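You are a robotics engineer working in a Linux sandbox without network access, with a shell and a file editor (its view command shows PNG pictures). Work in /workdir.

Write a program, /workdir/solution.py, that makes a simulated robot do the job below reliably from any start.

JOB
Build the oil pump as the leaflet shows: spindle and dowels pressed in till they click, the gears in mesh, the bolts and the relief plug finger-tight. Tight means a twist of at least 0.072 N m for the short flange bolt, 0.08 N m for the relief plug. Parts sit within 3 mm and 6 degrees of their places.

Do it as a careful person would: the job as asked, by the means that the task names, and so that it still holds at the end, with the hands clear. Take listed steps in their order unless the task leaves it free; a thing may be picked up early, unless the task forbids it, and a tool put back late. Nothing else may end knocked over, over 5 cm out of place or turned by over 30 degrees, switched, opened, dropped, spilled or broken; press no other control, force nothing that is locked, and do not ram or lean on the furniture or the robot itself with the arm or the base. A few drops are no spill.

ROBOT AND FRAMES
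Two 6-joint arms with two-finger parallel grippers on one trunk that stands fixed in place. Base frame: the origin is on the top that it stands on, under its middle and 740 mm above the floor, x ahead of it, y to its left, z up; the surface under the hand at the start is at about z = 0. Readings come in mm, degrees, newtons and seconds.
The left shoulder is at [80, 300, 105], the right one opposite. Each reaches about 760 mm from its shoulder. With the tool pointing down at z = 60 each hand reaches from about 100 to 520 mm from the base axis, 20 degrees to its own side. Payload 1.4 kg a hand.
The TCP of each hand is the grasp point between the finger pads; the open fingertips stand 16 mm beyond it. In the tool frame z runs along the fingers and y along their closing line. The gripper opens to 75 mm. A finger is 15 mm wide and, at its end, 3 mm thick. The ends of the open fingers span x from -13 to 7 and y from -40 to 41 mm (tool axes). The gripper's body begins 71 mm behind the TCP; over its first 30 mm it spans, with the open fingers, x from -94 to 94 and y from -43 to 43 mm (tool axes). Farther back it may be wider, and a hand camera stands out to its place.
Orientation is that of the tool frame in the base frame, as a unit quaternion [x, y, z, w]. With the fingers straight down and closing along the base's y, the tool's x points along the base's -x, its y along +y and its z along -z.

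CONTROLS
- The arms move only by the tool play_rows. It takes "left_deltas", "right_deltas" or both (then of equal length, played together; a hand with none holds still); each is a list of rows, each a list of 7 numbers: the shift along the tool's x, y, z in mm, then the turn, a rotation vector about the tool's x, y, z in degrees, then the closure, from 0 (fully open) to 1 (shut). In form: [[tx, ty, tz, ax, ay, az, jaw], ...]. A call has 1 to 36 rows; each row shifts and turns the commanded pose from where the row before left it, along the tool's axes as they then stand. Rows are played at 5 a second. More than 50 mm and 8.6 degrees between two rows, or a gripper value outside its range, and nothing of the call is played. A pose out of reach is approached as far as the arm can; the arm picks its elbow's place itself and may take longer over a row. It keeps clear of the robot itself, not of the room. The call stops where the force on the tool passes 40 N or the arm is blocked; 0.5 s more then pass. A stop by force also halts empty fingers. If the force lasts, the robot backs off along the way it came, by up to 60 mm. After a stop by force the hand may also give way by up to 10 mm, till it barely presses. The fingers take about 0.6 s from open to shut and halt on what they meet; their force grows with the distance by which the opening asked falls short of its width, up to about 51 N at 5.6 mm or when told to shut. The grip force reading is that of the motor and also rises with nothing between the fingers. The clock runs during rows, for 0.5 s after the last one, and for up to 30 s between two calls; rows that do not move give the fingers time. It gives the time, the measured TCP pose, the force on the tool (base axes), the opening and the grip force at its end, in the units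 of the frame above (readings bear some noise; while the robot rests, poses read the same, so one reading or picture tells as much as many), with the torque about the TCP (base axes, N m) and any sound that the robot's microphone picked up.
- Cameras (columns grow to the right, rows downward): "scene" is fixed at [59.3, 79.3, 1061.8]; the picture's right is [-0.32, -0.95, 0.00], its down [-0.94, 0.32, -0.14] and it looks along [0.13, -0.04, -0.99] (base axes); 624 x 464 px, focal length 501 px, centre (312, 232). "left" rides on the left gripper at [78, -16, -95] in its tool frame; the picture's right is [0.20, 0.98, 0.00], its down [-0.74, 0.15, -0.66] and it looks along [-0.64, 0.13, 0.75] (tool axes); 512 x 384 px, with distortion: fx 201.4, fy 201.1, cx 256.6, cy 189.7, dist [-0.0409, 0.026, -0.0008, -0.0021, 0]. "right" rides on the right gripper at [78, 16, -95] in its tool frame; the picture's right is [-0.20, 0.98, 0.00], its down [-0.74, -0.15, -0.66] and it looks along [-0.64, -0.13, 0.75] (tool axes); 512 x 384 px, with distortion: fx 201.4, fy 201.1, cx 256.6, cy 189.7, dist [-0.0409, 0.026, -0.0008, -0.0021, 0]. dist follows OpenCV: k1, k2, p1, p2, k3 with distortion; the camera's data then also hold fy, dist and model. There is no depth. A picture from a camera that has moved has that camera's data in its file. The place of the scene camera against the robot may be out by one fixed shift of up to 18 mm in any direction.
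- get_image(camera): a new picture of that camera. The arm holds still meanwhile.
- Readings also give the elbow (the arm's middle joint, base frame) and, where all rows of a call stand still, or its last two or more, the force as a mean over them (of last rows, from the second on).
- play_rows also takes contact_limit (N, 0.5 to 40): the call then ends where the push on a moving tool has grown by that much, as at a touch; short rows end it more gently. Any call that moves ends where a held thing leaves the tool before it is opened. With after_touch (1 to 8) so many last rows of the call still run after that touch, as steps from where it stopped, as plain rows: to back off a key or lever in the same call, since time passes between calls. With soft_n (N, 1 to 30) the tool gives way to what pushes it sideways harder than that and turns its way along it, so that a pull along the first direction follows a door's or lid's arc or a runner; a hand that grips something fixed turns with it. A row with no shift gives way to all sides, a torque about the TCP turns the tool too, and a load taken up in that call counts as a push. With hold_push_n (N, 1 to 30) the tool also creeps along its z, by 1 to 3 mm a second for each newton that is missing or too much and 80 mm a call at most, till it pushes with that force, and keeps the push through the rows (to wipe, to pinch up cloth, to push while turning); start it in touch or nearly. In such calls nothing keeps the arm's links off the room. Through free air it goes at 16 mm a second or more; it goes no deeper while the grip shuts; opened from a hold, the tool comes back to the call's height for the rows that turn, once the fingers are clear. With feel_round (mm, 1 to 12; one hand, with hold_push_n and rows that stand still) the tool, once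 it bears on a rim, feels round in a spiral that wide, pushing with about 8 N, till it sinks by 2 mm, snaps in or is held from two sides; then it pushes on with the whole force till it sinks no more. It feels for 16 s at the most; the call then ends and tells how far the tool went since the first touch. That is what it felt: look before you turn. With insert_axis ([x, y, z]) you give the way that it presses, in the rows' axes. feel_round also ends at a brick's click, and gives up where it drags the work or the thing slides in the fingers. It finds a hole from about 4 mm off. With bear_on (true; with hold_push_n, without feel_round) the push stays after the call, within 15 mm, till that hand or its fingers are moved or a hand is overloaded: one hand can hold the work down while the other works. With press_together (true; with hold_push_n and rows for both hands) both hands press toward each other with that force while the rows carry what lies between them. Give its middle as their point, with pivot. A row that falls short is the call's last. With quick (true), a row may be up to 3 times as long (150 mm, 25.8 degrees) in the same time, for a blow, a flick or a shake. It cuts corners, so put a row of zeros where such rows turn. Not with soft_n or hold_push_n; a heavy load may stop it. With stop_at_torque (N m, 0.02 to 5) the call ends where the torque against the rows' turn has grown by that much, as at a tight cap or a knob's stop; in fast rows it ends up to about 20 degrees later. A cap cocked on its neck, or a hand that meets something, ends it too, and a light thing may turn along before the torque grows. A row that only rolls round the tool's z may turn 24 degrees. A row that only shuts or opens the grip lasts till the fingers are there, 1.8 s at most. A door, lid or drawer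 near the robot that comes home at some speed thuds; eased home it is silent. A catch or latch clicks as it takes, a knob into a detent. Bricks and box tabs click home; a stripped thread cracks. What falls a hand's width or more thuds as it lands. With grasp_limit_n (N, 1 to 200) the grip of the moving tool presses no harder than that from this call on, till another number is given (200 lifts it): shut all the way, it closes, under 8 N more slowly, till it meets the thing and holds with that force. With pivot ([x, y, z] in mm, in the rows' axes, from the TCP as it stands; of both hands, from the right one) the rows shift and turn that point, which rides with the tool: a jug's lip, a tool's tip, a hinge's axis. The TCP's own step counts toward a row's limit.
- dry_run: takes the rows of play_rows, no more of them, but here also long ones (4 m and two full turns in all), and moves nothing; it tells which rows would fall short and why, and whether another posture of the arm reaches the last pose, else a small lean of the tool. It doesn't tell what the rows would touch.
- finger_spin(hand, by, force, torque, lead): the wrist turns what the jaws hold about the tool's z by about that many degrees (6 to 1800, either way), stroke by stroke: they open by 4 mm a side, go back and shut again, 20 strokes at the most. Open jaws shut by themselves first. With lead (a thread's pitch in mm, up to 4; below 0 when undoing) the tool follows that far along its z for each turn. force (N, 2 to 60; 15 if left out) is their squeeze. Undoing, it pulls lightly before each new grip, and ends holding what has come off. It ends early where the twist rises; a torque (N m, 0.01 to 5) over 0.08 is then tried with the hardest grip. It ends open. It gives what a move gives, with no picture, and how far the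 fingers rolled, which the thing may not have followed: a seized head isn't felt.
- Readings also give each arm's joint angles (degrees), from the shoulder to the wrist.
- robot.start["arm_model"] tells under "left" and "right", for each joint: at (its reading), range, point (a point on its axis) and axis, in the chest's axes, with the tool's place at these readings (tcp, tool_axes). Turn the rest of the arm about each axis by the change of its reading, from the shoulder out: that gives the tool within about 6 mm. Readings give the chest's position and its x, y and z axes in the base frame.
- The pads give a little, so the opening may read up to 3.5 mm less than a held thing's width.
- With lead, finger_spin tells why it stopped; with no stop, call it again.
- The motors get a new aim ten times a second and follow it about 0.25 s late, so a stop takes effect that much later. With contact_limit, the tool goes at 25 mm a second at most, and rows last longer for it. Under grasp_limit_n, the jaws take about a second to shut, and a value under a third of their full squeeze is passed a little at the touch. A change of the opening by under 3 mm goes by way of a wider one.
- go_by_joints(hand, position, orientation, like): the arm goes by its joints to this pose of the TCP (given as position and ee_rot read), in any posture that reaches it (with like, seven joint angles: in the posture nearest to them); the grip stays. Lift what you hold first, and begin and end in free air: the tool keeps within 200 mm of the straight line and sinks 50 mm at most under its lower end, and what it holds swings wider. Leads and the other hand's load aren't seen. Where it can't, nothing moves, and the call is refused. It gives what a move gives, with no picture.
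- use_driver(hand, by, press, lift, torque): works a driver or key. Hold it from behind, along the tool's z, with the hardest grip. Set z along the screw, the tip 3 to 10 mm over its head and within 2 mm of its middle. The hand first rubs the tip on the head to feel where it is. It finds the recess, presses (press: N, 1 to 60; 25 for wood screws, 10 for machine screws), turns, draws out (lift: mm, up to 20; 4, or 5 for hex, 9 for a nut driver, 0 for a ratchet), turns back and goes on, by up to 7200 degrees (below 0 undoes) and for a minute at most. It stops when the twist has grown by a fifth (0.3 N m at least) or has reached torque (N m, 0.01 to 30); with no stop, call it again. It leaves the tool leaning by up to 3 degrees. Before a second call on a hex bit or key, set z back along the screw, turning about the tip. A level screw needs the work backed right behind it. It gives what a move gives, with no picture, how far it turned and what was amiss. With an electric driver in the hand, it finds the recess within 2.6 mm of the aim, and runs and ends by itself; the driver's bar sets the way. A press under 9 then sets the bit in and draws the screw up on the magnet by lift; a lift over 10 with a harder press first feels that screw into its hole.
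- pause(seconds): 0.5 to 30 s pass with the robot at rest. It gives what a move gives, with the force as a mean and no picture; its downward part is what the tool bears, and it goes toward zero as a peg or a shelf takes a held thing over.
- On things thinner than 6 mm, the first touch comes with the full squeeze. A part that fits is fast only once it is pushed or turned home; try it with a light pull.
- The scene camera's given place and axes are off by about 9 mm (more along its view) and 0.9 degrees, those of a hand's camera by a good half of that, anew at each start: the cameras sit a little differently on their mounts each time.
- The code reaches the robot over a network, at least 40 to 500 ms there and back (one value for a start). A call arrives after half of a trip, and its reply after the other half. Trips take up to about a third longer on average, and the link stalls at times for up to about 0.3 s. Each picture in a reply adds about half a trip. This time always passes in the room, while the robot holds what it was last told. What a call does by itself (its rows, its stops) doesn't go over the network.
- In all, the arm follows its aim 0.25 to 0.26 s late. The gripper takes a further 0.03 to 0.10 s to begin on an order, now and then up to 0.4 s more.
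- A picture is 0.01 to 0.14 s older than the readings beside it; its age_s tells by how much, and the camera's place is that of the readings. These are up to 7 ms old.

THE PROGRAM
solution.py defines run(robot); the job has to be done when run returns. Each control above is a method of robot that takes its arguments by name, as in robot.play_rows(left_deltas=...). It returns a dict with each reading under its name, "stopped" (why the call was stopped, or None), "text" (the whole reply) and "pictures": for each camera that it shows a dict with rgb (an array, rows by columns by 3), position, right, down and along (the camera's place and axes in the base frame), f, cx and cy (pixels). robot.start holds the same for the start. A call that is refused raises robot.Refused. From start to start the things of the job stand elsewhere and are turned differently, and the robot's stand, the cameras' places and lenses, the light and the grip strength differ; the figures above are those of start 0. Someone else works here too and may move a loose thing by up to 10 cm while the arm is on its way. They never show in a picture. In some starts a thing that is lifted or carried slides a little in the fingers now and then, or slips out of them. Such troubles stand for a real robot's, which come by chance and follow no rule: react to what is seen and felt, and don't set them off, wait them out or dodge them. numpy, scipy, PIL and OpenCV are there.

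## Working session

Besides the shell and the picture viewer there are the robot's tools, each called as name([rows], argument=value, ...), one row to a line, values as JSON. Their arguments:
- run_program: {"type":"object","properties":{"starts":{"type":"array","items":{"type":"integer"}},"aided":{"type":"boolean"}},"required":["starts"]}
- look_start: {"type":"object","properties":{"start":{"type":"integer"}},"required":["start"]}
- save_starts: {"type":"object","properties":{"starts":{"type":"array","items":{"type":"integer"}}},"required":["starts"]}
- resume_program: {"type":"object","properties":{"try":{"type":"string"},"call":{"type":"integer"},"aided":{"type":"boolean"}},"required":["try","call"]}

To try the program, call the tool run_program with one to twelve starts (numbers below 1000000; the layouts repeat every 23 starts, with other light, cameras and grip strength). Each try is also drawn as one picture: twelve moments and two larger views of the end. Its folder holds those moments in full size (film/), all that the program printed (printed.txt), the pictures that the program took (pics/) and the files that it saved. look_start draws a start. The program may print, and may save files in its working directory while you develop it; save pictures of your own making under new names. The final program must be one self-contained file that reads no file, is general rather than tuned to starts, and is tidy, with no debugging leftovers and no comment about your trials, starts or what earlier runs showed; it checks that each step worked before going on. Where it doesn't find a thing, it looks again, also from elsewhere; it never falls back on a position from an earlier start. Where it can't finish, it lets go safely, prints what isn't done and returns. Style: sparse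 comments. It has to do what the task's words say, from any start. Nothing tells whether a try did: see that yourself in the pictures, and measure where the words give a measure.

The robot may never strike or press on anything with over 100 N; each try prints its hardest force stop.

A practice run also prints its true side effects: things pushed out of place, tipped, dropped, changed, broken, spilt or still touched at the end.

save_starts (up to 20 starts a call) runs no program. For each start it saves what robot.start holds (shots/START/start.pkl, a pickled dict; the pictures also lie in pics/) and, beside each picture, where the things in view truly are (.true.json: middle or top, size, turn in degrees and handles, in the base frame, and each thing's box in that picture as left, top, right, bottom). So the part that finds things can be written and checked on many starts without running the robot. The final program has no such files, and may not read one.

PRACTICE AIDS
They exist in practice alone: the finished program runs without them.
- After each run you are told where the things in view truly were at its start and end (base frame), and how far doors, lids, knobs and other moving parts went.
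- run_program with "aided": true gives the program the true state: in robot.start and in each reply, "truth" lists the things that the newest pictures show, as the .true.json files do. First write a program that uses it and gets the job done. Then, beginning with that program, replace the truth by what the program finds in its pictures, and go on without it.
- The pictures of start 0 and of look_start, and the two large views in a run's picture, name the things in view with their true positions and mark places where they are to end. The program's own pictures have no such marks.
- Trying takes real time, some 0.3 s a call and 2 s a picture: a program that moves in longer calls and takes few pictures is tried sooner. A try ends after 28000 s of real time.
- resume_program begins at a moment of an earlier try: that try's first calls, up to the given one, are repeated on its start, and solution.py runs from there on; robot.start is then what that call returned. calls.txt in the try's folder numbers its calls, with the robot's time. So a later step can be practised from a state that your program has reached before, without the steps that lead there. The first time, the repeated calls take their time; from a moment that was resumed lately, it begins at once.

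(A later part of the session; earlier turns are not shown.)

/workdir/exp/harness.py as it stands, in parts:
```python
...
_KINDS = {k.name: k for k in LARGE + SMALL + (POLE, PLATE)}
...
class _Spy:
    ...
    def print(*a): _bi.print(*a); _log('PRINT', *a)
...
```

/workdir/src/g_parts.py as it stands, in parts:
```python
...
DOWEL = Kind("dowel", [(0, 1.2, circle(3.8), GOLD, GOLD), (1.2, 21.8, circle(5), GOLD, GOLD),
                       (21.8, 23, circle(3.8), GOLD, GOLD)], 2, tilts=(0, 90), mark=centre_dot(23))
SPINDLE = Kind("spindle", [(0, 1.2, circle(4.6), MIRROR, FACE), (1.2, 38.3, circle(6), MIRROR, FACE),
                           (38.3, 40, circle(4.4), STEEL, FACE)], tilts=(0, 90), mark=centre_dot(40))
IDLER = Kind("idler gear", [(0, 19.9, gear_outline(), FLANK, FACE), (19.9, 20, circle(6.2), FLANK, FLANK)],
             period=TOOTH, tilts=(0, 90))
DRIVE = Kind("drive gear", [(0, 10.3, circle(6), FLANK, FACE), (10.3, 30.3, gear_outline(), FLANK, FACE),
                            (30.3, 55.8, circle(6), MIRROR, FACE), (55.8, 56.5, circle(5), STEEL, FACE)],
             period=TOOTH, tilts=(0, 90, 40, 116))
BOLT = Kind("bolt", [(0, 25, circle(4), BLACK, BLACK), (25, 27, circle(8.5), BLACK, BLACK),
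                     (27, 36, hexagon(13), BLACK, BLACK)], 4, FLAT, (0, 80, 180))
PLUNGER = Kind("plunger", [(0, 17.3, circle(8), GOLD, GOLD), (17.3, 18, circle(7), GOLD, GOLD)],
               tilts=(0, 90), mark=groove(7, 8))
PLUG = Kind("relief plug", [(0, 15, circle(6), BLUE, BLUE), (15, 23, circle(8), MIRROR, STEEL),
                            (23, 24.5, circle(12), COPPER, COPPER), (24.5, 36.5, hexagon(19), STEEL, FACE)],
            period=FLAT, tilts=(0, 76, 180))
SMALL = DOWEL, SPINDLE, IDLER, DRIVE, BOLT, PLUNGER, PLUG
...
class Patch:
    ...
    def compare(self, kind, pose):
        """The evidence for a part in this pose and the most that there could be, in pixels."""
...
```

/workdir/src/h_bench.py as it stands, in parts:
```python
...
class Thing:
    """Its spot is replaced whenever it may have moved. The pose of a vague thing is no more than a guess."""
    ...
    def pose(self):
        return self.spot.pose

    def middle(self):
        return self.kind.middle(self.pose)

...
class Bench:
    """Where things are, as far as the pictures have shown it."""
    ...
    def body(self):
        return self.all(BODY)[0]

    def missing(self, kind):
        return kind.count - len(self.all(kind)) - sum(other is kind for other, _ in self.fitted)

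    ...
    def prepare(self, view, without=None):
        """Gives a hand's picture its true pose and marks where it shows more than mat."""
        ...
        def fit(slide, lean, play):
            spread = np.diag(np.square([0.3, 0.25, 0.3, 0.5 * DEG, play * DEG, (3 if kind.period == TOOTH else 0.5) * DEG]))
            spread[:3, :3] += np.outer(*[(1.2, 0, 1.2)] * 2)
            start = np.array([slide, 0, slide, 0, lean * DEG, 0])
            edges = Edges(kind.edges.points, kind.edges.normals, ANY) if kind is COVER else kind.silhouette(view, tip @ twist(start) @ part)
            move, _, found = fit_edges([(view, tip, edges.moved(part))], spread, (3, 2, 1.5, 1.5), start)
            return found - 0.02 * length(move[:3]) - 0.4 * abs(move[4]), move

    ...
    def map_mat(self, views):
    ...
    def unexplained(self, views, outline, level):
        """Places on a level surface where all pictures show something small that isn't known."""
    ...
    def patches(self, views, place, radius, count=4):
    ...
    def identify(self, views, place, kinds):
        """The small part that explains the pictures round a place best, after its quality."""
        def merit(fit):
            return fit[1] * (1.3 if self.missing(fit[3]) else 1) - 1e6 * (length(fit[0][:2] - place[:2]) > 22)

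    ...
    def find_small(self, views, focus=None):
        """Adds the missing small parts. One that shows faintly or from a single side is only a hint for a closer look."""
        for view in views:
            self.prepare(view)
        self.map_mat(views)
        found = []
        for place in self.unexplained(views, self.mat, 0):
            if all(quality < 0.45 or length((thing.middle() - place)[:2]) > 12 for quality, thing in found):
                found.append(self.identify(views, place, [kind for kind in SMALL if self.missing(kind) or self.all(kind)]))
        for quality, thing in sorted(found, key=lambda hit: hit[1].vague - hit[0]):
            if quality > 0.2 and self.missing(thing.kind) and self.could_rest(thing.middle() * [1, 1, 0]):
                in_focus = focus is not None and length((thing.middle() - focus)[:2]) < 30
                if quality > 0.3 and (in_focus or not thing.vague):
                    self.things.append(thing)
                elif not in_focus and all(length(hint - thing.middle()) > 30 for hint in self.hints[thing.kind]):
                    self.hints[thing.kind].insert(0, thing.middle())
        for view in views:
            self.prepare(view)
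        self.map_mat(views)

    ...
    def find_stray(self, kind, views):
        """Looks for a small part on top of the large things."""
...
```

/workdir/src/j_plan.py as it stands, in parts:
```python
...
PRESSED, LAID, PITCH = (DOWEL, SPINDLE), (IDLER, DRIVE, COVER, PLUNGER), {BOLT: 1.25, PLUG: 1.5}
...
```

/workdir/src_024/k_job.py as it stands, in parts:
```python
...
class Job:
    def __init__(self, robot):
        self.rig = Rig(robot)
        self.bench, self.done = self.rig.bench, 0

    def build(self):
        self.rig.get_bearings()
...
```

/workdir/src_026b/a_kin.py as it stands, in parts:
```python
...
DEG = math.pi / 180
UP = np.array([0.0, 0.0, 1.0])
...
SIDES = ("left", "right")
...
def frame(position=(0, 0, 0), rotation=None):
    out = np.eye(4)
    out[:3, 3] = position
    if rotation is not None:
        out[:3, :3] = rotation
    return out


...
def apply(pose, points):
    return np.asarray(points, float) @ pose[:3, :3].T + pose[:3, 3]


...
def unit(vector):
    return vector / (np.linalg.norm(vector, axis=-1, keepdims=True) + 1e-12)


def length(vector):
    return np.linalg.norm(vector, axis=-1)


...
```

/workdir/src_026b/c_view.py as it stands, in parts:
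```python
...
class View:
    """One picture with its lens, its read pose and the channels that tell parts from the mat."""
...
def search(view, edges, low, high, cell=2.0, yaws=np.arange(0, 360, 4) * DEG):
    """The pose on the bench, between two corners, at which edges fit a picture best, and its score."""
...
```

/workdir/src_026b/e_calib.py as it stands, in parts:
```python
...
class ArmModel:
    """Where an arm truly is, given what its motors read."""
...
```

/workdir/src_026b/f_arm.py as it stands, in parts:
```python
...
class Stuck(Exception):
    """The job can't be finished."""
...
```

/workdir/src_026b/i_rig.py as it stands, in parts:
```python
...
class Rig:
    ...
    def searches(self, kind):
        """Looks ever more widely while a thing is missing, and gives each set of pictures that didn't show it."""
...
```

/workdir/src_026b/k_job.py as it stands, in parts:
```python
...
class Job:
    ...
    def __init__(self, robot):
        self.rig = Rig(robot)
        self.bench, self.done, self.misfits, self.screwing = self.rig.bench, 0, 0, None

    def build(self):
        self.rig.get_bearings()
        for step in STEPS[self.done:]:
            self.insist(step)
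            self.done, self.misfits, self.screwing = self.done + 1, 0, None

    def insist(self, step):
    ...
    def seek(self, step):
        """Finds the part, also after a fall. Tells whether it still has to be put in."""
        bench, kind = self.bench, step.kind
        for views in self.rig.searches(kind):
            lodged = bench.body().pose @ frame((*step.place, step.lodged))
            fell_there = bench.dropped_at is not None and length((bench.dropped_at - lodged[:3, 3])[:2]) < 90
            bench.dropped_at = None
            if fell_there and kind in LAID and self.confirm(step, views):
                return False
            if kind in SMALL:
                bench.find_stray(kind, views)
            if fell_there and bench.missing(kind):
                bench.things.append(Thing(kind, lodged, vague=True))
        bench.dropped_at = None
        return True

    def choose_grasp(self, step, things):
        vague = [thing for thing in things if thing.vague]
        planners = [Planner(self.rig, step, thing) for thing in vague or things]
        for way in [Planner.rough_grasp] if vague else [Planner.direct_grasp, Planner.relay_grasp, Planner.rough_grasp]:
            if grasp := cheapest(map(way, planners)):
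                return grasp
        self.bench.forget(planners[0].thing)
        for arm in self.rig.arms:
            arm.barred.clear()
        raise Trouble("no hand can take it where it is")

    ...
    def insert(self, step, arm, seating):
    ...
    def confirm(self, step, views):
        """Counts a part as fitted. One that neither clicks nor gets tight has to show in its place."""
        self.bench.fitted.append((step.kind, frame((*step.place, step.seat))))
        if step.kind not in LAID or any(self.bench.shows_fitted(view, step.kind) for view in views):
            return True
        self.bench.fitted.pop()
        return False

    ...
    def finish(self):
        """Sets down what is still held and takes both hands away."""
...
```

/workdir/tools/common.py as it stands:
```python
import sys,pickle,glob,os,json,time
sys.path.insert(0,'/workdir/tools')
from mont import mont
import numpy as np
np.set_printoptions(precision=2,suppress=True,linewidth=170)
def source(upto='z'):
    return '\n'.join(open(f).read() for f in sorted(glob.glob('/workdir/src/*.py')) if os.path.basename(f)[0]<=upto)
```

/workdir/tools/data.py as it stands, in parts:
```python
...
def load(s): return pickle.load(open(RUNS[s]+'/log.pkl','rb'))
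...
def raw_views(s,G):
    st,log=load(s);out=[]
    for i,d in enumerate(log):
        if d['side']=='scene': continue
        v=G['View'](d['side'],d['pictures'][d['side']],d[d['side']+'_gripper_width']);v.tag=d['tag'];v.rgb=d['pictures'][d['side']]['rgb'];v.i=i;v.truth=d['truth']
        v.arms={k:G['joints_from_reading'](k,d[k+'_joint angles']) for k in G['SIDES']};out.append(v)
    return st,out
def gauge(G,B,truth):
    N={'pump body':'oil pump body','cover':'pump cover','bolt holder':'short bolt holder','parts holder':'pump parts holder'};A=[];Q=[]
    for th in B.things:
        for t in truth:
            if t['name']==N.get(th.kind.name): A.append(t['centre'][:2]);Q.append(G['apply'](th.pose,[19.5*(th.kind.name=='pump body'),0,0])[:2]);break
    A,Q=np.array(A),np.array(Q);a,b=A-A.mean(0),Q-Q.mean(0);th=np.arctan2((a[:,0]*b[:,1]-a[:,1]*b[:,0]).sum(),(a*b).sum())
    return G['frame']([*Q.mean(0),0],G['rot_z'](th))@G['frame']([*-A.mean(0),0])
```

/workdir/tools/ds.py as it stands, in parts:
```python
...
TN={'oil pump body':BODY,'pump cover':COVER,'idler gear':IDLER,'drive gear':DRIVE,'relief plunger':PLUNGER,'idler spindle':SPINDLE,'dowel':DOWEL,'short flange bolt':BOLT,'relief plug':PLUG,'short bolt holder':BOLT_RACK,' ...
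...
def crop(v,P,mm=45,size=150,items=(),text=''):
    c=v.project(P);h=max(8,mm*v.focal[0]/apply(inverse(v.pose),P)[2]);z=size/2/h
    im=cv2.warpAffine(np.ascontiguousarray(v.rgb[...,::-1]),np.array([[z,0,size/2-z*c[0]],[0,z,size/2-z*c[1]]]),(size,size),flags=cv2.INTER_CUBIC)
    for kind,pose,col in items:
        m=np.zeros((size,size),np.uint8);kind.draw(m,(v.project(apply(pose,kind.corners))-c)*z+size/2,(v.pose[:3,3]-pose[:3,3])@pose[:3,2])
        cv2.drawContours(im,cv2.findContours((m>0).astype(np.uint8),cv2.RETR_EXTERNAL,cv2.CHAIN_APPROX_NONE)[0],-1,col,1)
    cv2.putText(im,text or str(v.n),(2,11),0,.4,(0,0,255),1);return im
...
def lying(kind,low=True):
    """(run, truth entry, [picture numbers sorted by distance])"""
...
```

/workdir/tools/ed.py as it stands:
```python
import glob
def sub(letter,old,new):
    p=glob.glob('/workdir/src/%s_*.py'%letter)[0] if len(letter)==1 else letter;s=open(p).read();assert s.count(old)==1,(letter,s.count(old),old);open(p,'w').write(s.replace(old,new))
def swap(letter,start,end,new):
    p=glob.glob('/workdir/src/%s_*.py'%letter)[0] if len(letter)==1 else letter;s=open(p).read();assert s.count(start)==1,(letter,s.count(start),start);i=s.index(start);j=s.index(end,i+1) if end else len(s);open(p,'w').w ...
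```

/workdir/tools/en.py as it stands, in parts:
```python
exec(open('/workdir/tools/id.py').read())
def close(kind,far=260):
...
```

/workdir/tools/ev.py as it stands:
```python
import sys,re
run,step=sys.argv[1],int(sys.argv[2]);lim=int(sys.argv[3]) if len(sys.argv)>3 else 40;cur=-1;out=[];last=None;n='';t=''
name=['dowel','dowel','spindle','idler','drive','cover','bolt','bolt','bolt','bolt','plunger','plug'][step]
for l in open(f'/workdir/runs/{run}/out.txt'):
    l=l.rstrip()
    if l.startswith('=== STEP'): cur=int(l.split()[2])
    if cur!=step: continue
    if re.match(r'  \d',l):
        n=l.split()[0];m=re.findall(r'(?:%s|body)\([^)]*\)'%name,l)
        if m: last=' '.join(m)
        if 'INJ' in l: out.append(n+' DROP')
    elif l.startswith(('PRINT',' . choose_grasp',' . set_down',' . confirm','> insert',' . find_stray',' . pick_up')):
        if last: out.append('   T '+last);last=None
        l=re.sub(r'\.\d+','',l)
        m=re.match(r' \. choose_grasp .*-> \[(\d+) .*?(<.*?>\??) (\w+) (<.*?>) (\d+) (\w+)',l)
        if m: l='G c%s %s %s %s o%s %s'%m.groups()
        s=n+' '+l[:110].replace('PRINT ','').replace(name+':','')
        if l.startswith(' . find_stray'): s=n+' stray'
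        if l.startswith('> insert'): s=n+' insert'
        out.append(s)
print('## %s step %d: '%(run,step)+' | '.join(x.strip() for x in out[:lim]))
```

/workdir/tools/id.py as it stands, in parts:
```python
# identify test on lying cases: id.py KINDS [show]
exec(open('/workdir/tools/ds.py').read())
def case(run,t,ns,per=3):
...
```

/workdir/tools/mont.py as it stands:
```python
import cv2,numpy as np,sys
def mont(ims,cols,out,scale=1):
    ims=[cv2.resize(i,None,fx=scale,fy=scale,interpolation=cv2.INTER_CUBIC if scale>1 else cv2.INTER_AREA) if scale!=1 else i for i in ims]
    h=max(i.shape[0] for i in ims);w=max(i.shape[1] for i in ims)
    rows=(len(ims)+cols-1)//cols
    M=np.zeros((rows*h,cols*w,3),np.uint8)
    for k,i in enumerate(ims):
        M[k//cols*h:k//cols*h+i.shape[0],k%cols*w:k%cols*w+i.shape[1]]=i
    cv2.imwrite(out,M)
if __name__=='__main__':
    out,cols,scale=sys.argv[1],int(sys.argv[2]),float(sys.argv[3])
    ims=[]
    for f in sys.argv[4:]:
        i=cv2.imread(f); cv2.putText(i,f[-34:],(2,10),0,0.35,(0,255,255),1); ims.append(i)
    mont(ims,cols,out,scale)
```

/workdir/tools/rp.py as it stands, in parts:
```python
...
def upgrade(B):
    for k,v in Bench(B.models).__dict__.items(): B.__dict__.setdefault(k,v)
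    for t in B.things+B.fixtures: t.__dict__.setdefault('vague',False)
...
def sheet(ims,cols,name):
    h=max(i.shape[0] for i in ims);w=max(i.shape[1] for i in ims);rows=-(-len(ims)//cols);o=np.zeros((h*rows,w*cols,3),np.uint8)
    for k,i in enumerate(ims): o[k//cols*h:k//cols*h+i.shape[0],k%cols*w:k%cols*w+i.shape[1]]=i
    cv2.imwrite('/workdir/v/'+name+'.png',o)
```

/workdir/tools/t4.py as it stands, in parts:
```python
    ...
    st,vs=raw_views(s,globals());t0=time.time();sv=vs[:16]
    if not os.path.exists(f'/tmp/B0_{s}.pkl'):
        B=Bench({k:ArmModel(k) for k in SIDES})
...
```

```bash
cd /workdir/tools; export OMP_NUM_THREADS=1; pkill -f t4.py; cat data.py | head -30; cat > cases.py <<'EOF'
# builds /tmp/cases.pkl: (label, kind name, tilt, place, [slim views]) for identify tests
import data
exec(open('/workdir/tools/id.py').read())
out=[]
def slim(v,P):
    w=dict(v.__dict__);w.pop('rgb',None);w.pop('colour');w.pop('truth',None);w['load']=None;w['cues']=w['cues'].astype(np.float16);return w
for s in range(23,46):
    st,vs=data.raw_views(s,globals());sv=vs[:16];B=pickle.load(open(f'/tmp/B0_{s}.pkl','rb'));upgrade(B)
    for th in B.things+B.fixtures: th.kind=_KINDS[th.kind.name]
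    truth=list(st['truth'])
    for v in sv:
        B.prepare(v)
        truth+=[t for t in v.truth if not any(u['name']==t['name'] and length(np.subtract(u['centre'],t['centre']))<4 for u in truth)]
    G=data.gauge(globals(),B,truth)
    for t in truth:
        if TN.get(t['name']) in (IDLER,DRIVE)+((PLUG,) if s%2 else ()):
            P=apply(G,t['centre']);out.append((str(s),TN[t['name']].name,t['tilt'],P,[slim(p.view,P) for p in B.patches(sv,P*[1,1,0],58)]))
for kind in (DRIVE,PLUG,IDLER):
    for run,t,ns in lying(kind):
        P,B,vs=case(run,t,ns)
        if vs and not(kind is PLUG and '47' in run): out.append((run[9:],kind.name,t['tilt'],P,[slim(v,P) for v in vs]))
pickle.dump(out,open('/tmp/cases.pkl','wb'));print(len(out))
EOF
time python cases.py; cat > idt.py <<'EOF'
from common import *
src=source('h')
for a,b in eval(sys.argv[2]) if len(sys.argv)>2 else (): assert a in src,a;src=src.replace(a,b)
exec(src)
C=pickle.load(open('/tmp/cases.pkl','rb'));B=Bench({k:ArmModel(k) for k in SIDES});res=collections.defaultdict(list)
for i in eval(sys.argv[1]):
    if i>=len(C): break
    lab,name,tilt,P,ws=C[i];vs=[]
    for w in ws:
        v=View.__new__(View);v.__dict__.update(w);v.cues=v.cues.astype(np.float32);vs.append(v)
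    q,th=B.identify(vs,P*[1,1,0]+[2,-2,0],[IDLER,DRIVE,PLUG,BOLT]);e=length((th.middle()-P)[:2])
    if th.kind.name!=name or abs(th.tilt()/DEG-tilt)>10: print('BAD',lab,name,tilt,'->',th.kind.name,'%.0f q%.2f'%(th.tilt()/DEG,q),end=' | ')
    else: res[name,tilt>10].append((q,e))
print()
for k,v in res.items(): v=np.array(v);print(k,len(v),'q min %.2f mean %.2f err mean %.1f max %.1f'%(v[:,0].min(),v[:,0].mean(),v[:,1].mean(),v[:,1].max()))
EOF
time (python idt.py "range(0,99)" "[('FLANK: 1 - 0.7 * upright','FLANK: 0.7')]" > /tmp/o0 & python idt.py "range(0,99)" "[('FLANK: 1 - 0.7 * upright','FLANK: 1'),('FACE: 0.2 + 0.8','FACE: 0.3 + 0.7')]" > /tmp/o1; wait; cat /tmp/o0 /tmp/o1)
```

```text
from common import *
RUNS={int(p.split('start')[1]):p for p in glob.glob('/workdir/runs/019_*')+glob.glob('/workdir/runs/020_*')}
def load(s): return pickle.load(open(RUNS[s]+'/log.pkl','rb'))
PREP={**pickle.load(open('/workdir/prep0.pkl','rb')),**pickle.load(open('/workdir/prep1.pkl','rb'))}
KIND={'oil pump body':'body','pump cover':'cover','idler gear':'idler','drive gear':'drive','relief plunger':'plunger','idler spindle':'spindle','dowel':'dowel','short flange bolt':'bolt','relief plug':'plug','short bolt holder':'bolt holder','pump parts holder':'parts holder','leaflet':'leaflet'}
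def views_of(s,G,only=None):
    st,log=load(s);P=PREP[s];out=[];models={}
    for k in G['SIDES']:
        m=models[k]=G['ArmModel'](k);m.mount=P['mount'][k];m.errors=P['errors'][k]
    for i,d in enumerate(log):
        if d['side']=='scene' or (only and not only(d)): continue
        v=G['View'](d['side'],d['pictures'][d['side']],d[d['side']+'_gripper_width']);m=models[d['side']]
        G['hide_gripper'](v,m.mount);v.pose=m.camera(v.joints)[0];v.tool=m.tool(v.joints);v.tag=d['tag'];v.rgb=d['pictures'][d['side']]['rgb'];v.i=i
        v.truth=[(KIND[t['name']],P['gauge']@G['frame']([*t['centre'][:2],0],G['rot_z'](t['yaw']*G['DEG'])),t) for t in d['truth'] if t['name'] in KIND]
        out.append(v)
    return out
def kinds(G): return {k:G[k.upper()] for k in('dowel','spindle','idler','drive','bolt','plunger','plug')}
def raw_views(s,G):
    st,log=load(s);out=[]
    for i,d in enumerate(log):
        if d['side']=='scene': continue
        v=G['View'](d['side'],d['pictures'][d['side']],d[d['side']+'_gripper_width']);v.tag=d['tag'];v.rgb=d['pictures'][d['side']]['rgb'];v.i=i;v.truth=d['truth']
        v.arms={k:G['joints_from_reading'](k,d[k+'_joint angles']) for k in G['SIDES']};out.append(v)
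    return st,out
def gauge(G,B,truth):
    N={'pump body':'oil pump body','cover':'pump cover','bolt holder':'short bolt holder','parts holder':'pump parts holder'};A=[];Q=[]
    for th in B.things:
        for t in truth:
            if t['name']==N.get(th.kind.name): A.append(t['centre'][:2]);Q.append(G['apply'](th.pose,[19.5*(th.kind.name=='pump body'),0,0])[:2]);break
    A,Q=np.array(A),np.array(Q);a,b=A-A.mean(0),Q-Q.mean(0);th=np.arctan2((a[:,0]*b[:,1]-a[:,1]*b[:,0]).sum(),(a*b).sum())
73
BAD 28 drive gear 0 -> idler gear 0 q0.60 | BAD 35 drive gear 0 -> idler gear 0 q0.66 | 
('idler gear', False) 23 q min 0.71 mean 0.78 err mean 0.9 max 2.1
('drive gear', False) 21 q min 0.62 mean 0.69 err mean 0.9 max 3.0
('relief plug', False) 12 q min 0.55 mean 0.59 err mean 0.8 max 1.3
('drive gear', True) 11 q min 0.63 mean 0.69 err mean 1.4 max 2.3
('relief plug', True) 4 q min 0.37 mean 0.41 err mean 2.4 max 3.5
BAD 28 drive gear 0 -> idler gear 0 q0.60 | BAD 35 drive gear 0 -> idler gear 0 q0.65 | 
('idler gear', False) 23 q min 0.70 mean 0.77 err mean 1.0 max 2.1
('drive gear', False) 21 q min 0.60 mean 0.67 err mean 1.1 max 3.3
('relief plug', False) 12 q min 0.55 mean 0.59 err mean 0.8 max 1.3
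('drive gear', True) 11 q min 0.63 mean 0.69 err mean 1.4 max 2.2
('relief plug', True) 4 q min 0.35 mean 0.40 err mean 2.5 max 3.5
real	0m24.730s
user	0m22.880s
sys	0m1.758s

real	2m14.018s
user	4m16.104s
sys	0m0.888s
```

```bash
cd /workdir/tools; export OMP_NUM_THREADS=1; sed -i 's/FLANK: 1 - 0.7 \* upright/FLANK: 0.7/' ../src/g_parts.py; cat > idt2.py <<'EOF'
from common import *
exec(source('h'))
C=pickle.load(open('/tmp/cases.pkl','rb'));B=Bench({k:ArmModel(k) for k in SIDES})
for lab,name,tilt,P,ws in C:
    if name!='drive gear' or lab not in ('28','35','23','24','30'): continue
    vs=[]
    for w in ws:
        v=View.__new__(View);v.__dict__.update(w);v.cues=v.cues.astype(np.float32);vs.append(v)
    ps=B.patches(vs,P*[1,1,0],58);print(lab,[unit(v.pose[:3,3]-P).round(1).tolist() for v in vs])
    for k in (IDLER,DRIVE):
        q,th=B.identify(vs,P*[1,1,0]+[2,-2,0],[k]);print('  ',k.name,'%.2f'%q,(th.middle()-P).round(1),[p.compare(k,th.pose).round().tolist() for p in ps])
EOF
python idt2.py
```

```text
23 [[0.7, 0.0, 0.7], [0.4, -0.5, 0.8], [0.4, -0.0, 0.9], [0.4, -0.2, 0.9]]
   idler gear 0.67 [ -5.    3.9 -18. ] [[231.0, 408.0], [581.0, 837.0], [279.0, 468.0], [455.0, 575.0]]
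   drive gear 0.81 [0.1 0.2 0.2] [[368.0, 424.0], [753.0, 880.0], [348.0, 469.0], [445.0, 571.0]]
24 [[-0.3, 0.5, 0.8], [-0.1, -0.4, 0.9], [0.3, -0.0, 1.0], [-0.3, 0.2, 0.9]]
   idler gear 0.51 [  2.7  -0.8 -18. ] [[305.0, 643.0], [366.0, 734.0], [230.0, 412.0], [254.0, 441.0]]
   drive gear 0.67 [ 0.7 -0.5  0.2] [[420.0, 667.0], [425.0, 623.0], [318.0, 424.0], [304.0, 449.0]]
28 [[-0.6, 0.3, 0.7], [0.0, 0.3, 0.9], [-0.6, 0.3, 0.8]]
   idler gear 0.60 [  6.9  -2.8 -18. ] [[74.0, 185.0], [100.0, 385.0], [910.0, 1209.0]]
   drive gear 0.64 [ 3.9 -1.   0.2] [[80.0, 167.0], [131.0, 369.0], [785.0, 1000.0]]
30 [[0.5, -0.3, 0.8], [0.2, -0.3, 0.9], [0.1, 0.3, 0.9], [0.1, -0.1, 1.0]]
   idler gear 0.52 [ -1.1   0.3 -18. ] [[222.0, 450.0], [199.0, 343.0], [215.0, 552.0], [284.0, 422.0]]
   drive gear 0.64 [ 0.4 -0.1  0.2] [[323.0, 461.0], [211.0, 345.0], [357.0, 570.0], [298.0, 457.0]]
35 [[-0.5, 0.4, 0.7], [-0.4, 0.4, 0.8]]
   idler gear 0.66 [  5.9  -4.1 -18. ] [[121.0, 212.0], [485.0, 693.0]]
   drive gear 0.64 [0.2 1.  0.2] [[120.0, 212.0], [466.0, 692.0]]
```

```bash
cd /workdir/tools; export OMP_NUM_THREADS=1; sed -i 's/FLANK: 0.7/FLANK: 0.55/' ../src/g_parts.py; cat > /tmp/e.py <<'EOF'
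import sys;sys.path.insert(0,'/workdir/tools')
from ed import *
sub('h',"""            if quality > 0.2 and self.missing(thing.kind) and""","""            gears = [kind for kind in (IDLER, DRIVE) if self.missing(kind)]
            if quality > 0.5 and gears and thing.kind in {IDLER, DRIVE} - set(gears):
                quality, thing = self.identify(views, thing.middle() * [1, 1, 0], gears)
            if quality > 0.2 and self.missing(thing.kind) and""")
EOF
python /tmp/e.py; (./par t4.py "range(23,46)" > /tmp/t4.out 2>&1 &) ; python ev.py 026_start63 6 40 | cut -c1-2600; python ev.py 026_start47 5 12; python ev.py 026_start59 5 16;  python ev.py 026_start60 0 22; python ev.py 026_start60 1 12
```

```text
## 026_start63 step 6: G c35 <218 -51 0 y47 t0> right <219 -52 45 y-42 t0> o36 hold | 625 G c35 <218 -51 0 y63 t0> right <220 -52 45 y-26 t0> o36 hold | T bolt(218,-51 z73..108 y-71 t0) | 630  . pick_up bolt -> right (2s) | T bolt(293,-52 z77..113 y-79 t1) | 633 insert | 636 DROP | T bolt(332,-87 z32..67 y-80 t0) | 638  it slipped from the fingers | 647 G c34 <402 -132 0 y29 t0> right <403 -134 45 y-60 t0> o36 hold | 650 G c34 <403 -134 0 y20 t0> right <404 -136 45 y-69 t0> o36 hold | T bolt(402,-134 z73..109 y-38 t0) | 656  . pick_up bolt -> right (1s) | T bolt(293,-54 z73..109 y-5 t0) | 659 insert | T bolt(332,-86 z67..103 y-5 t2) | 664  the right hand doesn't get to its place | T bolt(294,-56 z75..110 y-15 t0) | 668 insert | T bolt(331,-87 z67..103 y-15 t2) | 673  the right hand doesn't get to its place | T bolt(262,-62 z69..105 y-25 t1) bolt(332,-87 z32..67 y-81 t0) | 676 insert | T bolt(332,-89 z67..103 y-25 t2) | 681  the right hand doesn't get to its place | T bolt(263,-59 z72..108 y-34 t0) | 685 insert | T bolt(332,-88 z67..103 y-35 t2) | 690  the right hand doesn't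 get to its place | T bolt(263,-63 z73..108 y-45 t0) | 694 insert | T bolt(332,-89 z67..103 y-45 t2) | 699  the right hand doesn't get to its place | T bolt(263,-61 z72..107 y-55 t0) | 703 insert | T bolt(332,-89 z67..103 y-55 t2) | 708  the right hand doesn't get to its place | T bolt(382,-87 z74..110 y-95 t2) | 712 insert | T bolt(333,-89 z67..103 y-95 t2)
## 026_start47 step 5: G c4 <380 -403 0 y151 t0> right <378 -402 18 y151 t0> o75 hold | 751 G c0 <380 -403 0 y151 t0> right <378 -402 18 y151 t0> o75 hold | T cover(385,-410 z71..87 y151 t0) | 758  . pick_up cover -> right (0s) | T cover(191,21 z72..88 y178 t1) | 761 insert | 764 DROP | T cover(217,-197 z0..15 y176 t0) | 766  it slipped from the fingers | 775  no hand can take it where it is | 784 G c193 <211 -194 0 y176 t0> right <239 -196 24 y176 t0> o70 PINCH | 787  no hand can take it where it is
## 026_start59 step 5: G c3 <328 106 0 y-73 t0> left <327 108 18 y107 t0> o75 hold | 717 G c0 <328 106 0 y-72 t0> left <327 108 18 y107 t0> o75 hold | T cover(335,108 z68..85 y-73 t1) | 723  . pick_up cover -> left (0s) | T cover(234,137 z72..87 y-89 t1) | 726 insert | 731 DROP | T cover(112,92 z34..62 y-89 t7) | 733  it slipped from the fingers | 742  . confirm cover [  ] -> True (0s)
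## 026_start60 step 0: G c10 <420 266 0 y25 t0> left <421 268 31 y70 t0> o30 hold | 54 G c9 <421 264 0 y22 t0> left <421 266 31 y67 t0> o30 hold | T dowel(406,269 z72..95 y10 t1) | 60  . pick_up dowel -> left (1s) | T dowel(180,179 z78..101 y-47 t4) | 63 insert | 66 DROP | T dowel(228,104 z3..26 y-11 t0) | 68  it slipped from the fingers | 77 stray | 77 G c25 <182 102 31 y-3 t0>? left <181 100 52 y-123 t0> o31 PINCH | 84  the fingers missed it | 94 stray | 94 G c9 <143 194 0 y23 t0> left <141 193 31 y-156 t0> o30 hold | 99 G c8 <145 194 0 y25 t0> left <143 194 31 y-169 t0> o30 hold | T dowel(129,198 z75..98 y38 t0) | 104  . pick_up dowel -> left (1s) | T dowel(205,75 z77..100 y-111 t0) | 107 insert | T dowel(168,107 z23..46 y-111 t0) | 119  . confirm dowel  -> True (0s)
## 026_start60 step 1: 166 stray | 196 stray | 220 stray | 220  the dowel isn't to be seen | 268 stray | 299 stray | 323 stray | 323  the dowel isn't to be seen | 323 GAVE UP dowel
```

```bash
cd /workdir/runs; python - <<'EOF'
import glob,re
for p in sorted(glob.glob('02[146]_*/out.txt')):
    L=open(p).read().split('\n');step=''
    for i,l in enumerate(L):
        if l.startswith('=== STEP'): step=l[9:22]
        if l.startswith('PRINT') and 'slipped' in l and not any('INJECTED' in x for x in L[i-8:i]):
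            calls=[x for x in L[:i] if re.match(r'  \d+ \d+s',x)];j=len(calls)-1
            while j>0 and not(re.search(r' [LR]1 ',calls[j]) and re.search(r'/(4\d|5\d|3\d)',calls[j])): j-=1
            f=lambda x:' '.join(x.split()[:7])
            print(p[:12],step,'| grip',f(calls[j]),'| lost',f(calls[-1]),re.findall(r'\w+\([^)]*\)',' '.join(L[i-4:i+6]))[:2])
EOF
```

```text
021_start1/o 5 cover call  | grip 185 421s R1 tip 382.1 -403.9 2.8 | lost 186 424s R8 tip 382.5 -404.5 80.5 ['cover(385,-409 z0..15 y151 t0)', 'cover(386,-410 z0..15 y151 t0)']
024_start10/ 9 bolt call 4 | grip 476 809s R1 tip 469.6 -156.0 28.4 | lost 477 811s R8 tip 470.0 -153.9 103.2 ['bolt(463,-159 z0..36 y-80 t1)', 'bolt(487,-81 z-5..18 y-116 t80)']
024_start11/ 2 spindle cal | grip 191 298s L1 tip 357.1 322.2 27.7 | lost 200 307s L7 tip 330.4 193.0 50.9 ['hold(-1.8 0.0 43.7 s0.1 y-75.0)', 'hold(-2.2 0.0 43.3 s0.2 y-75.0)']
026_start59/ 4 drive gear  | grip 644 1175s L1 tip 229.3 156.7 34.3 | lost 650 1185s L1 tip 213.6 159.5 55.4 ['drive(269,165 z-19..54 y69 t116)']
026_start63/ 9 bolt call 9 | grip 1025 1934s R1 tip 315.6 -74.6 52.7 | lost 1029 1939s R1 tip 274.5 0.6 107.1 ['body(324,-10 z0..50 y29 t0)', 'idler(292,-28 z14..34 y-99 t0)']
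```

```bash
cd /workdir/runs; python - <<'EOF'
import glob,re
for p in sorted(glob.glob('02[14]_*/out.txt')):
    L=open(p).read().split('\n');out=[];free=[]
    for i,l in enumerate(L):
        m=re.search(r' [LR]\d+q .* M(-?[\d.]+) w[\d.]+/(\d+)',l)
        if m and int(m[2])>8: free.append(float(m[1]))
        if l.startswith(' . tighten'):
            j=i-1
            while not L[j].startswith(' . run_down') and not L[j].startswith(' . tighten'): j-=1
            ms=[re.search(r'M(-?[\d.]+) w([\d.]+)/(\d+)',x) for x in L[j+1:i]];ms=[int(round(100*float(m[1]))) for m in ms if m and int(m[3])>20]
            out.append(' '.join(map(str,ms[-9:]))+('' if 'True' in l else '!'))
    if out: print(p[2:11],'free %.0f'%(100*sorted(free)[len(free)//2]),'|',' | '.join(out))
EOF
cat /tmp/o0 /tmp/o1 | sed 's/ n .*\] err/ err/' | cut -c1-200
```

```text
1_start1/ free 3 | -4 11 16 29 | -2 9 14 17 | -2 9 16 20 | 2 15 20
1_start2/ free 4 | -6 12 15 14 21 | -1 14 21
4_start10 free 3 | 2 17 19 | 5 17 13 | 6 14 16
4_start15 free 4 | -7 14 14 19 | -1 16 13 20 | -1 12 13 17 | 1 18 17 | 0 18 23
4_start16 free 4 | 0 11 15 6 20 16 | -3 8 6 12 8 15 14 16 | -3 9 14 16 | 8 12 12 12 13 10 14 15 15 | 3 15 17
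4_start3/ free 4 | 9 12 16 18 | 0 8 13 21 | 6 13 14 20 | 4 11 16 15 | -6 3 16 19
4_start4/ free 4 | 9 10 13 11 16 22 | 3 11 10 16 17 | 3 15 14 15 20 | 3 10 15 15 | 7 6 16 18
4_start5/ free 4 | 9 11 20 | 1 14 14 18 | 6 10 13 12 15 18 | 0 16 16 | -2 14 6 17 18
4_start6/ free 3 | 5 10 16 18 | 5 6 12 26 | 9 10 17 20 | 1 13 12 17 24
4_start7/ free 4 | -1 9 11 16 22 | 2 12 16 14 | 8 15 14 9 15 15 | 5 12 15 13 12 21 | 4 15 14 14 31
4_start8/ free 3 | 3 15 20 | 5 11 16 15 | 4 11 15 15 | 4 13 14 15 19 | -8 7 13 20
4_start9/ free 3 | 9 10 11 16 11 12 11 14 16 | 0 10 10 13 23 | 5 21 14 | 2 19 16 | -1 14 18
23 err 1.1 2.0 extra [] hints {}  [] t 0 22 1
```

```bash
cd /workdir/tools; cat > /tmp/e.py <<'EOF'
import sys;sys.path.insert(0,'/workdir/tools')
from ed import *
swap('k','''        bench, kind = self.bench, step.kind
        for views in self.rig.searches''',"    def choose_grasp",'''        bench, kind = self.bench, step.kind
        lodged = bench.body().pose @ frame((*step.place, step.lodged))
        off = math.inf if bench.dropped_at is None else length((bench.dropped_at - lodged[:3, 3])[:2])
        bench.dropped_at, self.fallen = None, self.fallen or off < math.inf
        if off < 20 and kind not in LAID:
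            bench.things.append(Thing(kind, lodged, vague=True))
        for views in self.rig.searches(kind):
            if off < 90 and kind in LAID and self.confirm(step, views):
                return False
            if self.fallen and kind in SMALL:
                bench.find_stray(kind, views)
            if off < 90 and bench.missing(kind):
                bench.things.append(Thing(kind, lodged, vague=True))
        return True

''')
sub('k',"""        self.bench, self.done, self.misfits, self.screwing = self.rig.bench, 0, 0, None
""","""        self.bench, self.done = self.rig.bench, 0
        self.misfits, self.fallen, self.screwing = 0, False, None
""")
sub('k',"""            self.done, self.misfits, self.screwing = self.done + 1, 0, None
""","""            self.done, self.misfits, self.fallen, self.screwing = self.done + 1, 0, False, None
""")
EOF
python /tmp/e.py; while pgrep -f t4.py >/dev/null; do sleep 3; done; cat /tmp/t4.out | sed 's/ n .*\] err/ err/; s/extra \[\] //; s/hints {} //; s/ \[\] t/ t/' | cut -c1-200
```

```text
23 err 1.1 2.0  t 0 22 1
25 err 0.8 1.4 hints {'dowel': [[529.0, 531.0, 12.0]]} MISS [('dowel', [529.0, 534.0, 12.0])] t 0 26 1
27 err 0.8 1.3  t 0 33 1
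29 err 0.7 1.4  t 0 26 2
31 err 0.8 1.2 hints {'bolt': [[25.0, -290.0, 18.0], [336.0, -412.0, 18.0]]} MISS [('short flange bolt', [337.0, -407.0, 18.0])] t 0 37 1
33 err 0.7 1.8  t 0 32 2
35 err 0.7 1.0 hints {'drive gear': [[301.0, 345.0, 28.0]]} MISS [('drive gear', [314.0, 345.0, 28.0])] t 0 24 2
37 err 0.7 1.2  t 0 51 2
39 err 1.0 1.5  t 0 34 2
41 err 0.7 1.1  t 0 28 1
43 err 1.0 2.2  t 0 26 2
45 err 0.9 1.7  t 0 29 2
24 err 1.0 1.7  t 0 38 1
26 err 0.7 1.3 hints {'dowel': [[427.0, 528.0, 12.0]]} MISS [('dowel', [422.0, 527.0, 12.0])] t 0 27 1
28 err 0.8 2.0  t 0 34 2
30 err 0.8 1.3  t 0 28 2
32 err 1.1 1.8 hints {'spindle': [[105.0, 374.0, 20.0]]} MISS [('idler spindle', [123.0, 375.0, 20.0])] t 0 27 2
34 err 0.6 1.1  t 0 30 2
36 err 0.8 1.3  t 0 41 2
38 err 0.9 1.7  t 0 30 2
40 err 0.8 1.3  t 0 39 2
42 err 0.9 1.7  t 0 33 2
44 err 0.7 1.2 MISS [('relief plunger', [453.0, 109.0, 9.0]), ('dowel', [216.0, 55.0, 12.0])] t 0 28 2
```

```bash
cd /workdir/tools; export OMP_NUM_THREADS=1; cat t5.py; cat > /tmp/q.py <<'EOF'
import sys;sys.path.insert(0,'/workdir/tools')
from data import *
exec(source('h'))
B=pickle.load(open('/tmp/B1_44.pkl','rb'));print([(t.kind.name,t.middle().round().tolist()) for t in B.things if t.kind.name in('dowel','plunger')])
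EOF
python /tmp/q.py
```

```text
from data import *
exec(source())
mode=sys.argv[2] if len(sys.argv)>2 else ''
class Fake:
    class Refused(Exception): pass
    def __init__(s,st):
        s.start=st;s.r={k:v for k,v in st.items() if k!='pictures'};s.t=0
        s.P={k:frame(st[k+'_position'],Rotation.from_quat(st[k+'_ee_rot']).as_matrix()) for k in SIDES};s.w=0;s.gap=(99,)
    def dry_run(s,**kw): assert len(list(kw.values())[0])<=36; return {'text':'','stopped':None}
    def play_rows(s,**kw):
        k='left' if 'left_deltas' in kw else 'right';rows=kw[k+'_deltas'];assert len(rows)<=36
        for r in rows:
            assert length(np.array(r[:3]))<=50 and length(np.array(r[3:6]))<=(25.8 if kw.get('quick') else 8.6) and 0<=r[6]<=1
            s.P[k]=s.P[k]@frame(r[:3],rot(np.array(r[3:6])*DEG));q=solve_joints(k,s.P[k])
            if q is None or joint_margin(q)<-1.9*DEG: print('  OUT OF REACH',q/DEG if q is not None else None)
        s.t+=0.2*len(rows)+0.8;w=75*(1-rows[-1][6])
        s.r.update({k+'_position':s.P[k][:3,3],k+'_ee_rot':Rotation.from_matrix(s.P[k][:3,:3]).as_quat(),k+'_gripper_width':max(w,s.w),k+'_gripper_force':20*(w<s.w),k+'_wrist_torque':[0,0,.16],'text':'','stopped':None})
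        if 'stop_at_torque' in kw: s.r['stopped']='torque grew'
        return dict(s.r)
W={DOWEL:8.4,SPINDLE:10.4,IDLER:36.8,DRIVE:11.2,BOLT:12,PLUNGER:14.4,PLUG:18,COVER:57.6}
Bench.locate=lambda s,v,t,p=0:t.pose;Bench.measure_load=lambda s,v:v.load;Bench.read_teeth=lambda s,v,k:True;Bench.shows_fitted=lambda s,v,k:True
Descent.slide_in=lambda s,d:s.arm.line(s.at(d.depth));Descent.press_in=lambda s,e:s.arm.line(s.at(e.depth));Descent.touch_down=lambda s:s.arm.line(s.at(0))
def wrapm(c,n,f):
    o=getattr(c,n)
    def g(*a,**k): r=o(*a,**k);f(r,*a);return r
    setattr(c,n,g)
wrapm(Job,'pick_up',lambda r,j,st:out.append('%s%s%d'%(st.kind.name[:3],r.side[0].upper(),round(slant(r.load.hold)/DEG))))
wrapm(Job,'set_down',lambda r,j,a,st:out.append('>(%d,%d)'%tuple(j.bench.things[-1].middle()[:2])))
def lose(B,kind,place,dropped=False):
    a=J.holder()
    if a: B.put(kind,a.pose()@a.load.hold);out.append('ROUGH')
Bench.lose=lose
wrapm(Job,'insert',lambda r,j,st,a,se:out.append('=%d%s;'%(se.cost,'/%d'%round(se.swing/DEG) if se.swing else '')))
wrapm(Job,'choose_grasp',lambda r,j,st,th:(setattr(F,'w',W[st.kind]),r.cost>12 and out.append('c%d'%r.cost)))
def trace(c,n):
    o=getattr(c,n)
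    def g(*a,**k):
        t=time.time()
        try: return o(*a,**k)
        except Trouble as e:
            out.append('!'+n[0])
            if os.environ.get('V'): print(n,e,STEPS[J.done].kind.name,a[2][:3,3] if n=='hover' else '','yaw %.0f tilt %.0f'%(heading(a[2])/DEG,math.acos(-a[2][2,2])/DEG) if n=='hover' else '','%.1fs'%(time.time()-t),flush=True)
            raise
    setattr(c,n,g)
trace(Rig,'hover')
sb=Job.shift_body
def sb_(j,st,g,sh): F.w=57;out.append('SHIFT%s%d(%d,%d)'%(g.arm.side[0],g.cost,*sh[:2]));sb(j,st,g,sh)
Job.shift_body=sb_
for s in eval(sys.argv[1]):
    st,vs=raw_views(s,globals());F=Fake(st);J=Job(F);R=J.rig;B=pickle.load(open(f'/tmp/B2_{s}.pkl','rb'));out=[];t0=time.time()
    for th in B.things+B.fixtures: th.kind=[k for k in LARGE+SMALL+(POLE,PLATE) if k.name==th.kind.name][0]
    B.hints=collections.defaultdict(list)
    if s==32 and B.missing(SPINDLE): B.things.append(Thing(SPINDLE,frame([120,375,0])))
    rng=np.random.default_rng(s);B.map_mat([])
    if mode=='moved':
        for th in B.things:
            if th.kind in SMALL+(COVER,BODY) and rng.random()<0.6:
                for _ in range(50):
                    new=th.kind.resting(th.middle()*[1,1,0]+rng.uniform(50,100)*rot_z(rng.uniform(0,6.3))[:,0],rng.uniform(0,6.3),rng.choice(th.kind.tilts)*DEG)
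                    if B.space_at(apply(new,np.vstack([th.kind.corners]+[e.points for e in th.kind.top]))*[1,1,0],th).min()>2 and th.kind.middle(new)[0]>30: th.spot.pose=new;break
                out.append('[%s%d]'%(th.kind.name[:3],round(th.tilt()/DEG)))
    if mode=='lying':
        for th in B.things:
            if th.kind in SMALL and rng.random()<0.5: th.spot.pose=th.kind.resting(th.middle()*[1,1,0],rng.uniform(0,6.3),rng.choice(th.kind.tilts[1:])*DEG);out.append('[%s%d]'%(th.kind.name[:3],round(th.tilt()/DEG)))
    J.bench=R.bench=B
    for a in R.arms: a.model=B.models[a.side];R.last_view[a.side]=[v for v in vs if v.camera==a.side][0]
    def look(a): v=copy.copy(R.last_view[a.side]);v.load=a.load;return v
    R.look=look
    def gb():
        for a in R.arms: out.append('s%d'%len(R.survey(a)))
    R.get_bearings=gb;R.searches=lambda k:[] if B.all(k) else (_ for _ in ()).throw(Stuck('lost'))
    try: J.build()
    except Stuck as e: out.append('FAILED %s %s'%(e,np.round(B.letdowns)))
    J.finish();print(s,'L%d'%(s%23),' '.join(out),'sim %.0f cpu %.0f'%(F.t,time.time()-t0),flush=True)
[('dowel', [448.0, 112.0, 12.0]), ('dowel', [402.0, -83.0, 12.0])]
```

```bash
cd /workdir/tools; export OMP_NUM_THREADS=1; cat > /tmp/q.py <<'EOF'
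import sys;sys.path.insert(0,'/workdir/tools')
import data
exec(open('/workdir/tools/ds.py').read())
st,vs=data.raw_views(44,globals());sv=vs[:16];B=pickle.load(open(f'/tmp/B0_44.pkl','rb'));upgrade(B)
for th in B.things+B.fixtures: th.kind=_KINDS[th.kind.name]
for v in sv: B.prepare(v)
B.mat=None;B.map_mat(sv);ims=[]
for P in B.unexplained(sv,B.mat,0):
  if length(P[:2]-(450,110))<40:
    print(P)
    ps=B.patches(sv,P,58)
    for ks in ([DOWEL],[PLUNGER],SMALL):
        q,th=B.identify(sv,P,ks);k=th.kind;print('  ',k.name,'%.2f'%q,th.tilt(),th.middle().round(1),[p.compare(k,th.pose).round().tolist() for p in ps])
        ims+=[crop(p.view,P+9*UP,25,110,[(k,th.pose,(0,0,255))],text=' ') for p in ps]
sheet(ims,12,'a')
EOF
python /tmp/q.py
```

```text
[448.75 112.5    0.  ]
   dowel 0.84 0.0 [447.8 112.   11.5] [[97.0, 113.0], [61.0, 75.0], [63.0, 72.0], [85.0, 87.0]]
   plunger 0.62 0.0 [449.2 112.8   9. ] [[114.0, 181.0], [67.0, 123.0], [75.0, 127.0], [129.0, 176.0]]
   plunger 0.62 0.0 [449.2 112.8   9. ] [[114.0, 181.0], [67.0, 123.0], [75.0, 127.0], [129.0, 176.0]]
[427.5  106.25   0.  ]
   dowel 0.84 0.0 [447.7 111.9  11.5] [[62.0, 76.0], [98.0, 112.0], [63.0, 72.0], [84.0, 87.0]]
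   plunger 0.00 0.0 [449.1 112.8   9. ] [[67.0, 124.0], [113.0, 180.0], [75.0, 128.0], [129.0, 174.0]]
   dowel 0.84 0.0 [447.7 111.9  11.5] [[62.0, 76.0], [98.0, 112.0], [63.0, 72.0], [84.0, 87.0]]
```

```bash
cd /workdir/tools; export OMP_NUM_THREADS=1; cat > /tmp/e.py <<'EOF'
import sys;sys.path.insert(0,'/workdir/tools')
from ed import *
sub('h'," - 1e6 * (length(fit[0][:2] - place[:2]) > 22)","")
sub('/workdir/tools/t5.py',"""    B.hints=collections.defaultdict(list)
    if s==32 and B.missing(SPINDLE): B.things.append(Thing(SPINDLE,frame([120,375,0])))
""","""    for k,v in B.hints.items():
        k=[x for x in SMALL if x.name==k.name][0]
        if v and B.missing(k): B.things.append(Thing(k,frame([120,375,0] if s==32 else v[-1]*[1,1,0])))
    B.hints=collections.defaultdict(list)
""")
sub('/workdir/tools/t5.py',"rng.choice(th.kind.tilts[1:])*DEG","rng.choice(th.kind.tilts[1:]+(180,)*(th.kind in (DOWEL,SPINDLE)))*DEG")
EOF
python /tmp/e.py; python t4.py "[44]" | sed 's/ n .*\] err/ err/'; timeout 520 ./par t5.py "range(23,35)" lying; cat /tmp/o0 /tmp/o1 | sed 's/c[0-9]* //g; s/=[-0-9\/]*;/;/g' | sort -u | cut -c1-700; pkill -f t5.py
```

```text
44 err 0.8 1.8 extra [] hints {}  [] t 0 34 2
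23 L0 [rel76] [bol180] [plu90] [spi90] [bol80] s7 s7 dowL0 ; dowL0 ; spiL90 >(129,0) spiR-46 >(229,-40) spiL0 ; idlL0 ; driL0 ; covR0 ; bolR0 ; bolL-1 ; bolR-43 >(109,-100) bolR0 ; bolR-136 >(389,-120) bolL-36 >(109,-79) bolL0 ; pluL-70 >(109,-79) pluL-46 >(109,60) pluL0 ; relL-46 >(109,80) relL0 ; sim 995 cpu 63
24 L1 [idl90] [bol80] [bol180] [dow90] [dow180] s6 s5 dowL90 >(110,-39) dowR-46 >(109,19) dowR0 ; dowL136 >(329,160) dowR-46 >(329,-199) dowR0 ; spiL0 ; idlL-110 >(189,-39) idlR-46 >(130,-479) idlR0 ; driR0 ; covR0 ; bolR0 ; bolR0 ; bolR-80 >(169,-20) bolR-36 >(229,-20) bolR0 ; bolR136 >(109,79) bolL-36 >(109,-39) bolR0 ; pluR0 ; relR0 ; sim 1083 cpu 122
26 L3 [idl90] [dri116] [plu90] [bol180] [bol180] [spi180] [dow180] s6 s7 dowL0 ; dowL136 >(429,199) dowR-46 >(149,-80) dowL0 ; spiL136 >(169,20) spiR-53 >(149,-80) spiL0 ; idlL90 >(149,-99) idlR-46 >(149,-100) idlL0 ; driL116 >(149,-99) driR-46 >(149,-100) driL0 ; covL10 ; bolL0 ; bolL0 ; bolL136 >(149,-39) bolR-36 >(109,-80) bolL0 ; bolR-136 >(149,-40) bolL-36 >(109,-79) bolL0 ; pluL-120 >(109,-79) pluR-46 >(109,-80) pluL0 ; relL0 ; sim 1279 cpu 112
28 L5 [plu90] [rel76] [bol180] [spi180] [dow90] s7 s6 dowL0 ; dowR80 >(109,-80) dowR-46 >(429,-120) dowR0 ; spiR136 >(169,119) spiL-46 >(110,99) spiL0 ; idlL0 ; driL0 ; covL0 >(389,-19) covR0 ; bolL0 ; bolR0 ; bolR0 ; bolR-136 >(389,-100) bolL-36 >(109,100) bolL0 ; pluL90 >(149,-39) pluR-46 >(349,0) pluL0 ; relR-76 >(109,-80) relR-32 >(109,-80) relL0 ; sim 1139 cpu 92
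30 L7 [idl90] [bol80] [plu90] [bol180] [bol180] [rel180] s7 s6 dowR0 ; dowL0 ; spiR0 ; idlL-46 >(389,40) idlR0 ; driR0 ; covR0 >(149,-20) covR0 ; bolR0 ; bolR-90 >(109,-80) bolR-36 >(109,-80) bolR0 ; bolR136 >(110,-80) bolL-36 >(109,-79) bolR0 ; bolR136 >(110,-80) bolL-36 >(109,-79) bolR0 ; pluL-46 >(109,-79) pluR0 ; relR136 >(110,-80) relL-32 >(109,-79) relR0 ; sim 1181 cpu 126
```

```bash
cd /workdir/tools; export OMP_NUM_THREADS=1; cat > /tmp/e.py <<'EOF'
import sys;sys.path.insert(0,'/workdir/tools')
from ed import *
sub('/workdir/tools/t5.py',"    try: J.build()\n","""    import signal,traceback
    def alarm(a,f): raise Stuck('TIME '+' '.join(x.name for x in traceback.extract_stack(f)[2:9]))
    signal.signal(signal.SIGALRM,alarm);signal.alarm(int(os.environ.get('T',170)))
    try: J.build()
""")
sub('/workdir/tools/t5.py',"    J.finish();print","    signal.alarm(0);print")
EOF
python /tmp/e.py; V=1 T=120 timeout 200 ./par t5.py "[25,27]" lying | cut -c1-900 | tail -30
```

```text
25 L2 [idl90] [dri90] [bol80] [rel76] [bol180] [bol80] [dow180] [dow90] s6 s7 c323 c320 dowL110 >(109,-19) c146 c144 dowR-46 >(189,-120) dowL0 =8; c402 c400 dowL180 >(109,-19) c25 c25 dowR180 ROUGH >(109,-20) c25 c25 dowL180 ROUGH >(109,-19) c25 c25 dowL180 ROUGH >(109,-19) c25 c25 dowR180 ROUGH >(109,-20) c25 c25 dowL180 ROUGH >(109,-19) c25 c25 dowL180 ROUGH >(109,-19) c25 c25 dowL180 ROUGH >(109,-19) FAILED TIME insist fit fetch g pick_up approach g [] sim 410 cpu 120
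27 L4 [dri40] [plu90] [bol80] [spi90] [dow180] [bol180] s6 s8 c12 dowL0 =10; c366 c364 dowL136 >(429,20) c153 c151 dowR-46 >(109,-100) dowR0 =8; c164 c162 spiL-53 >(109,40) spiR0 =9; idlR0 =-1; c26 c23 driL20 =0; covR0 =0; c29 c29 bolR0 =29/180; c38 c36 bolR0 =36/180; c313 c310 bolR90 >(109,-80) c145 c144 bolL-36 >(109,-79) c33 c29 bolR0 =29/180; c352 c350 bolR-136 >(389,-80) c149 c146 bolL-36 >(109,-79) c36 c33 bolR0 =33/180; c312 c310 pluR80 >(109,-80) c151 c148 pluL-46 >(109,-79) pluR0 =8; c35 c35 relR0 =35/180; sim 1072 cpu 104
```

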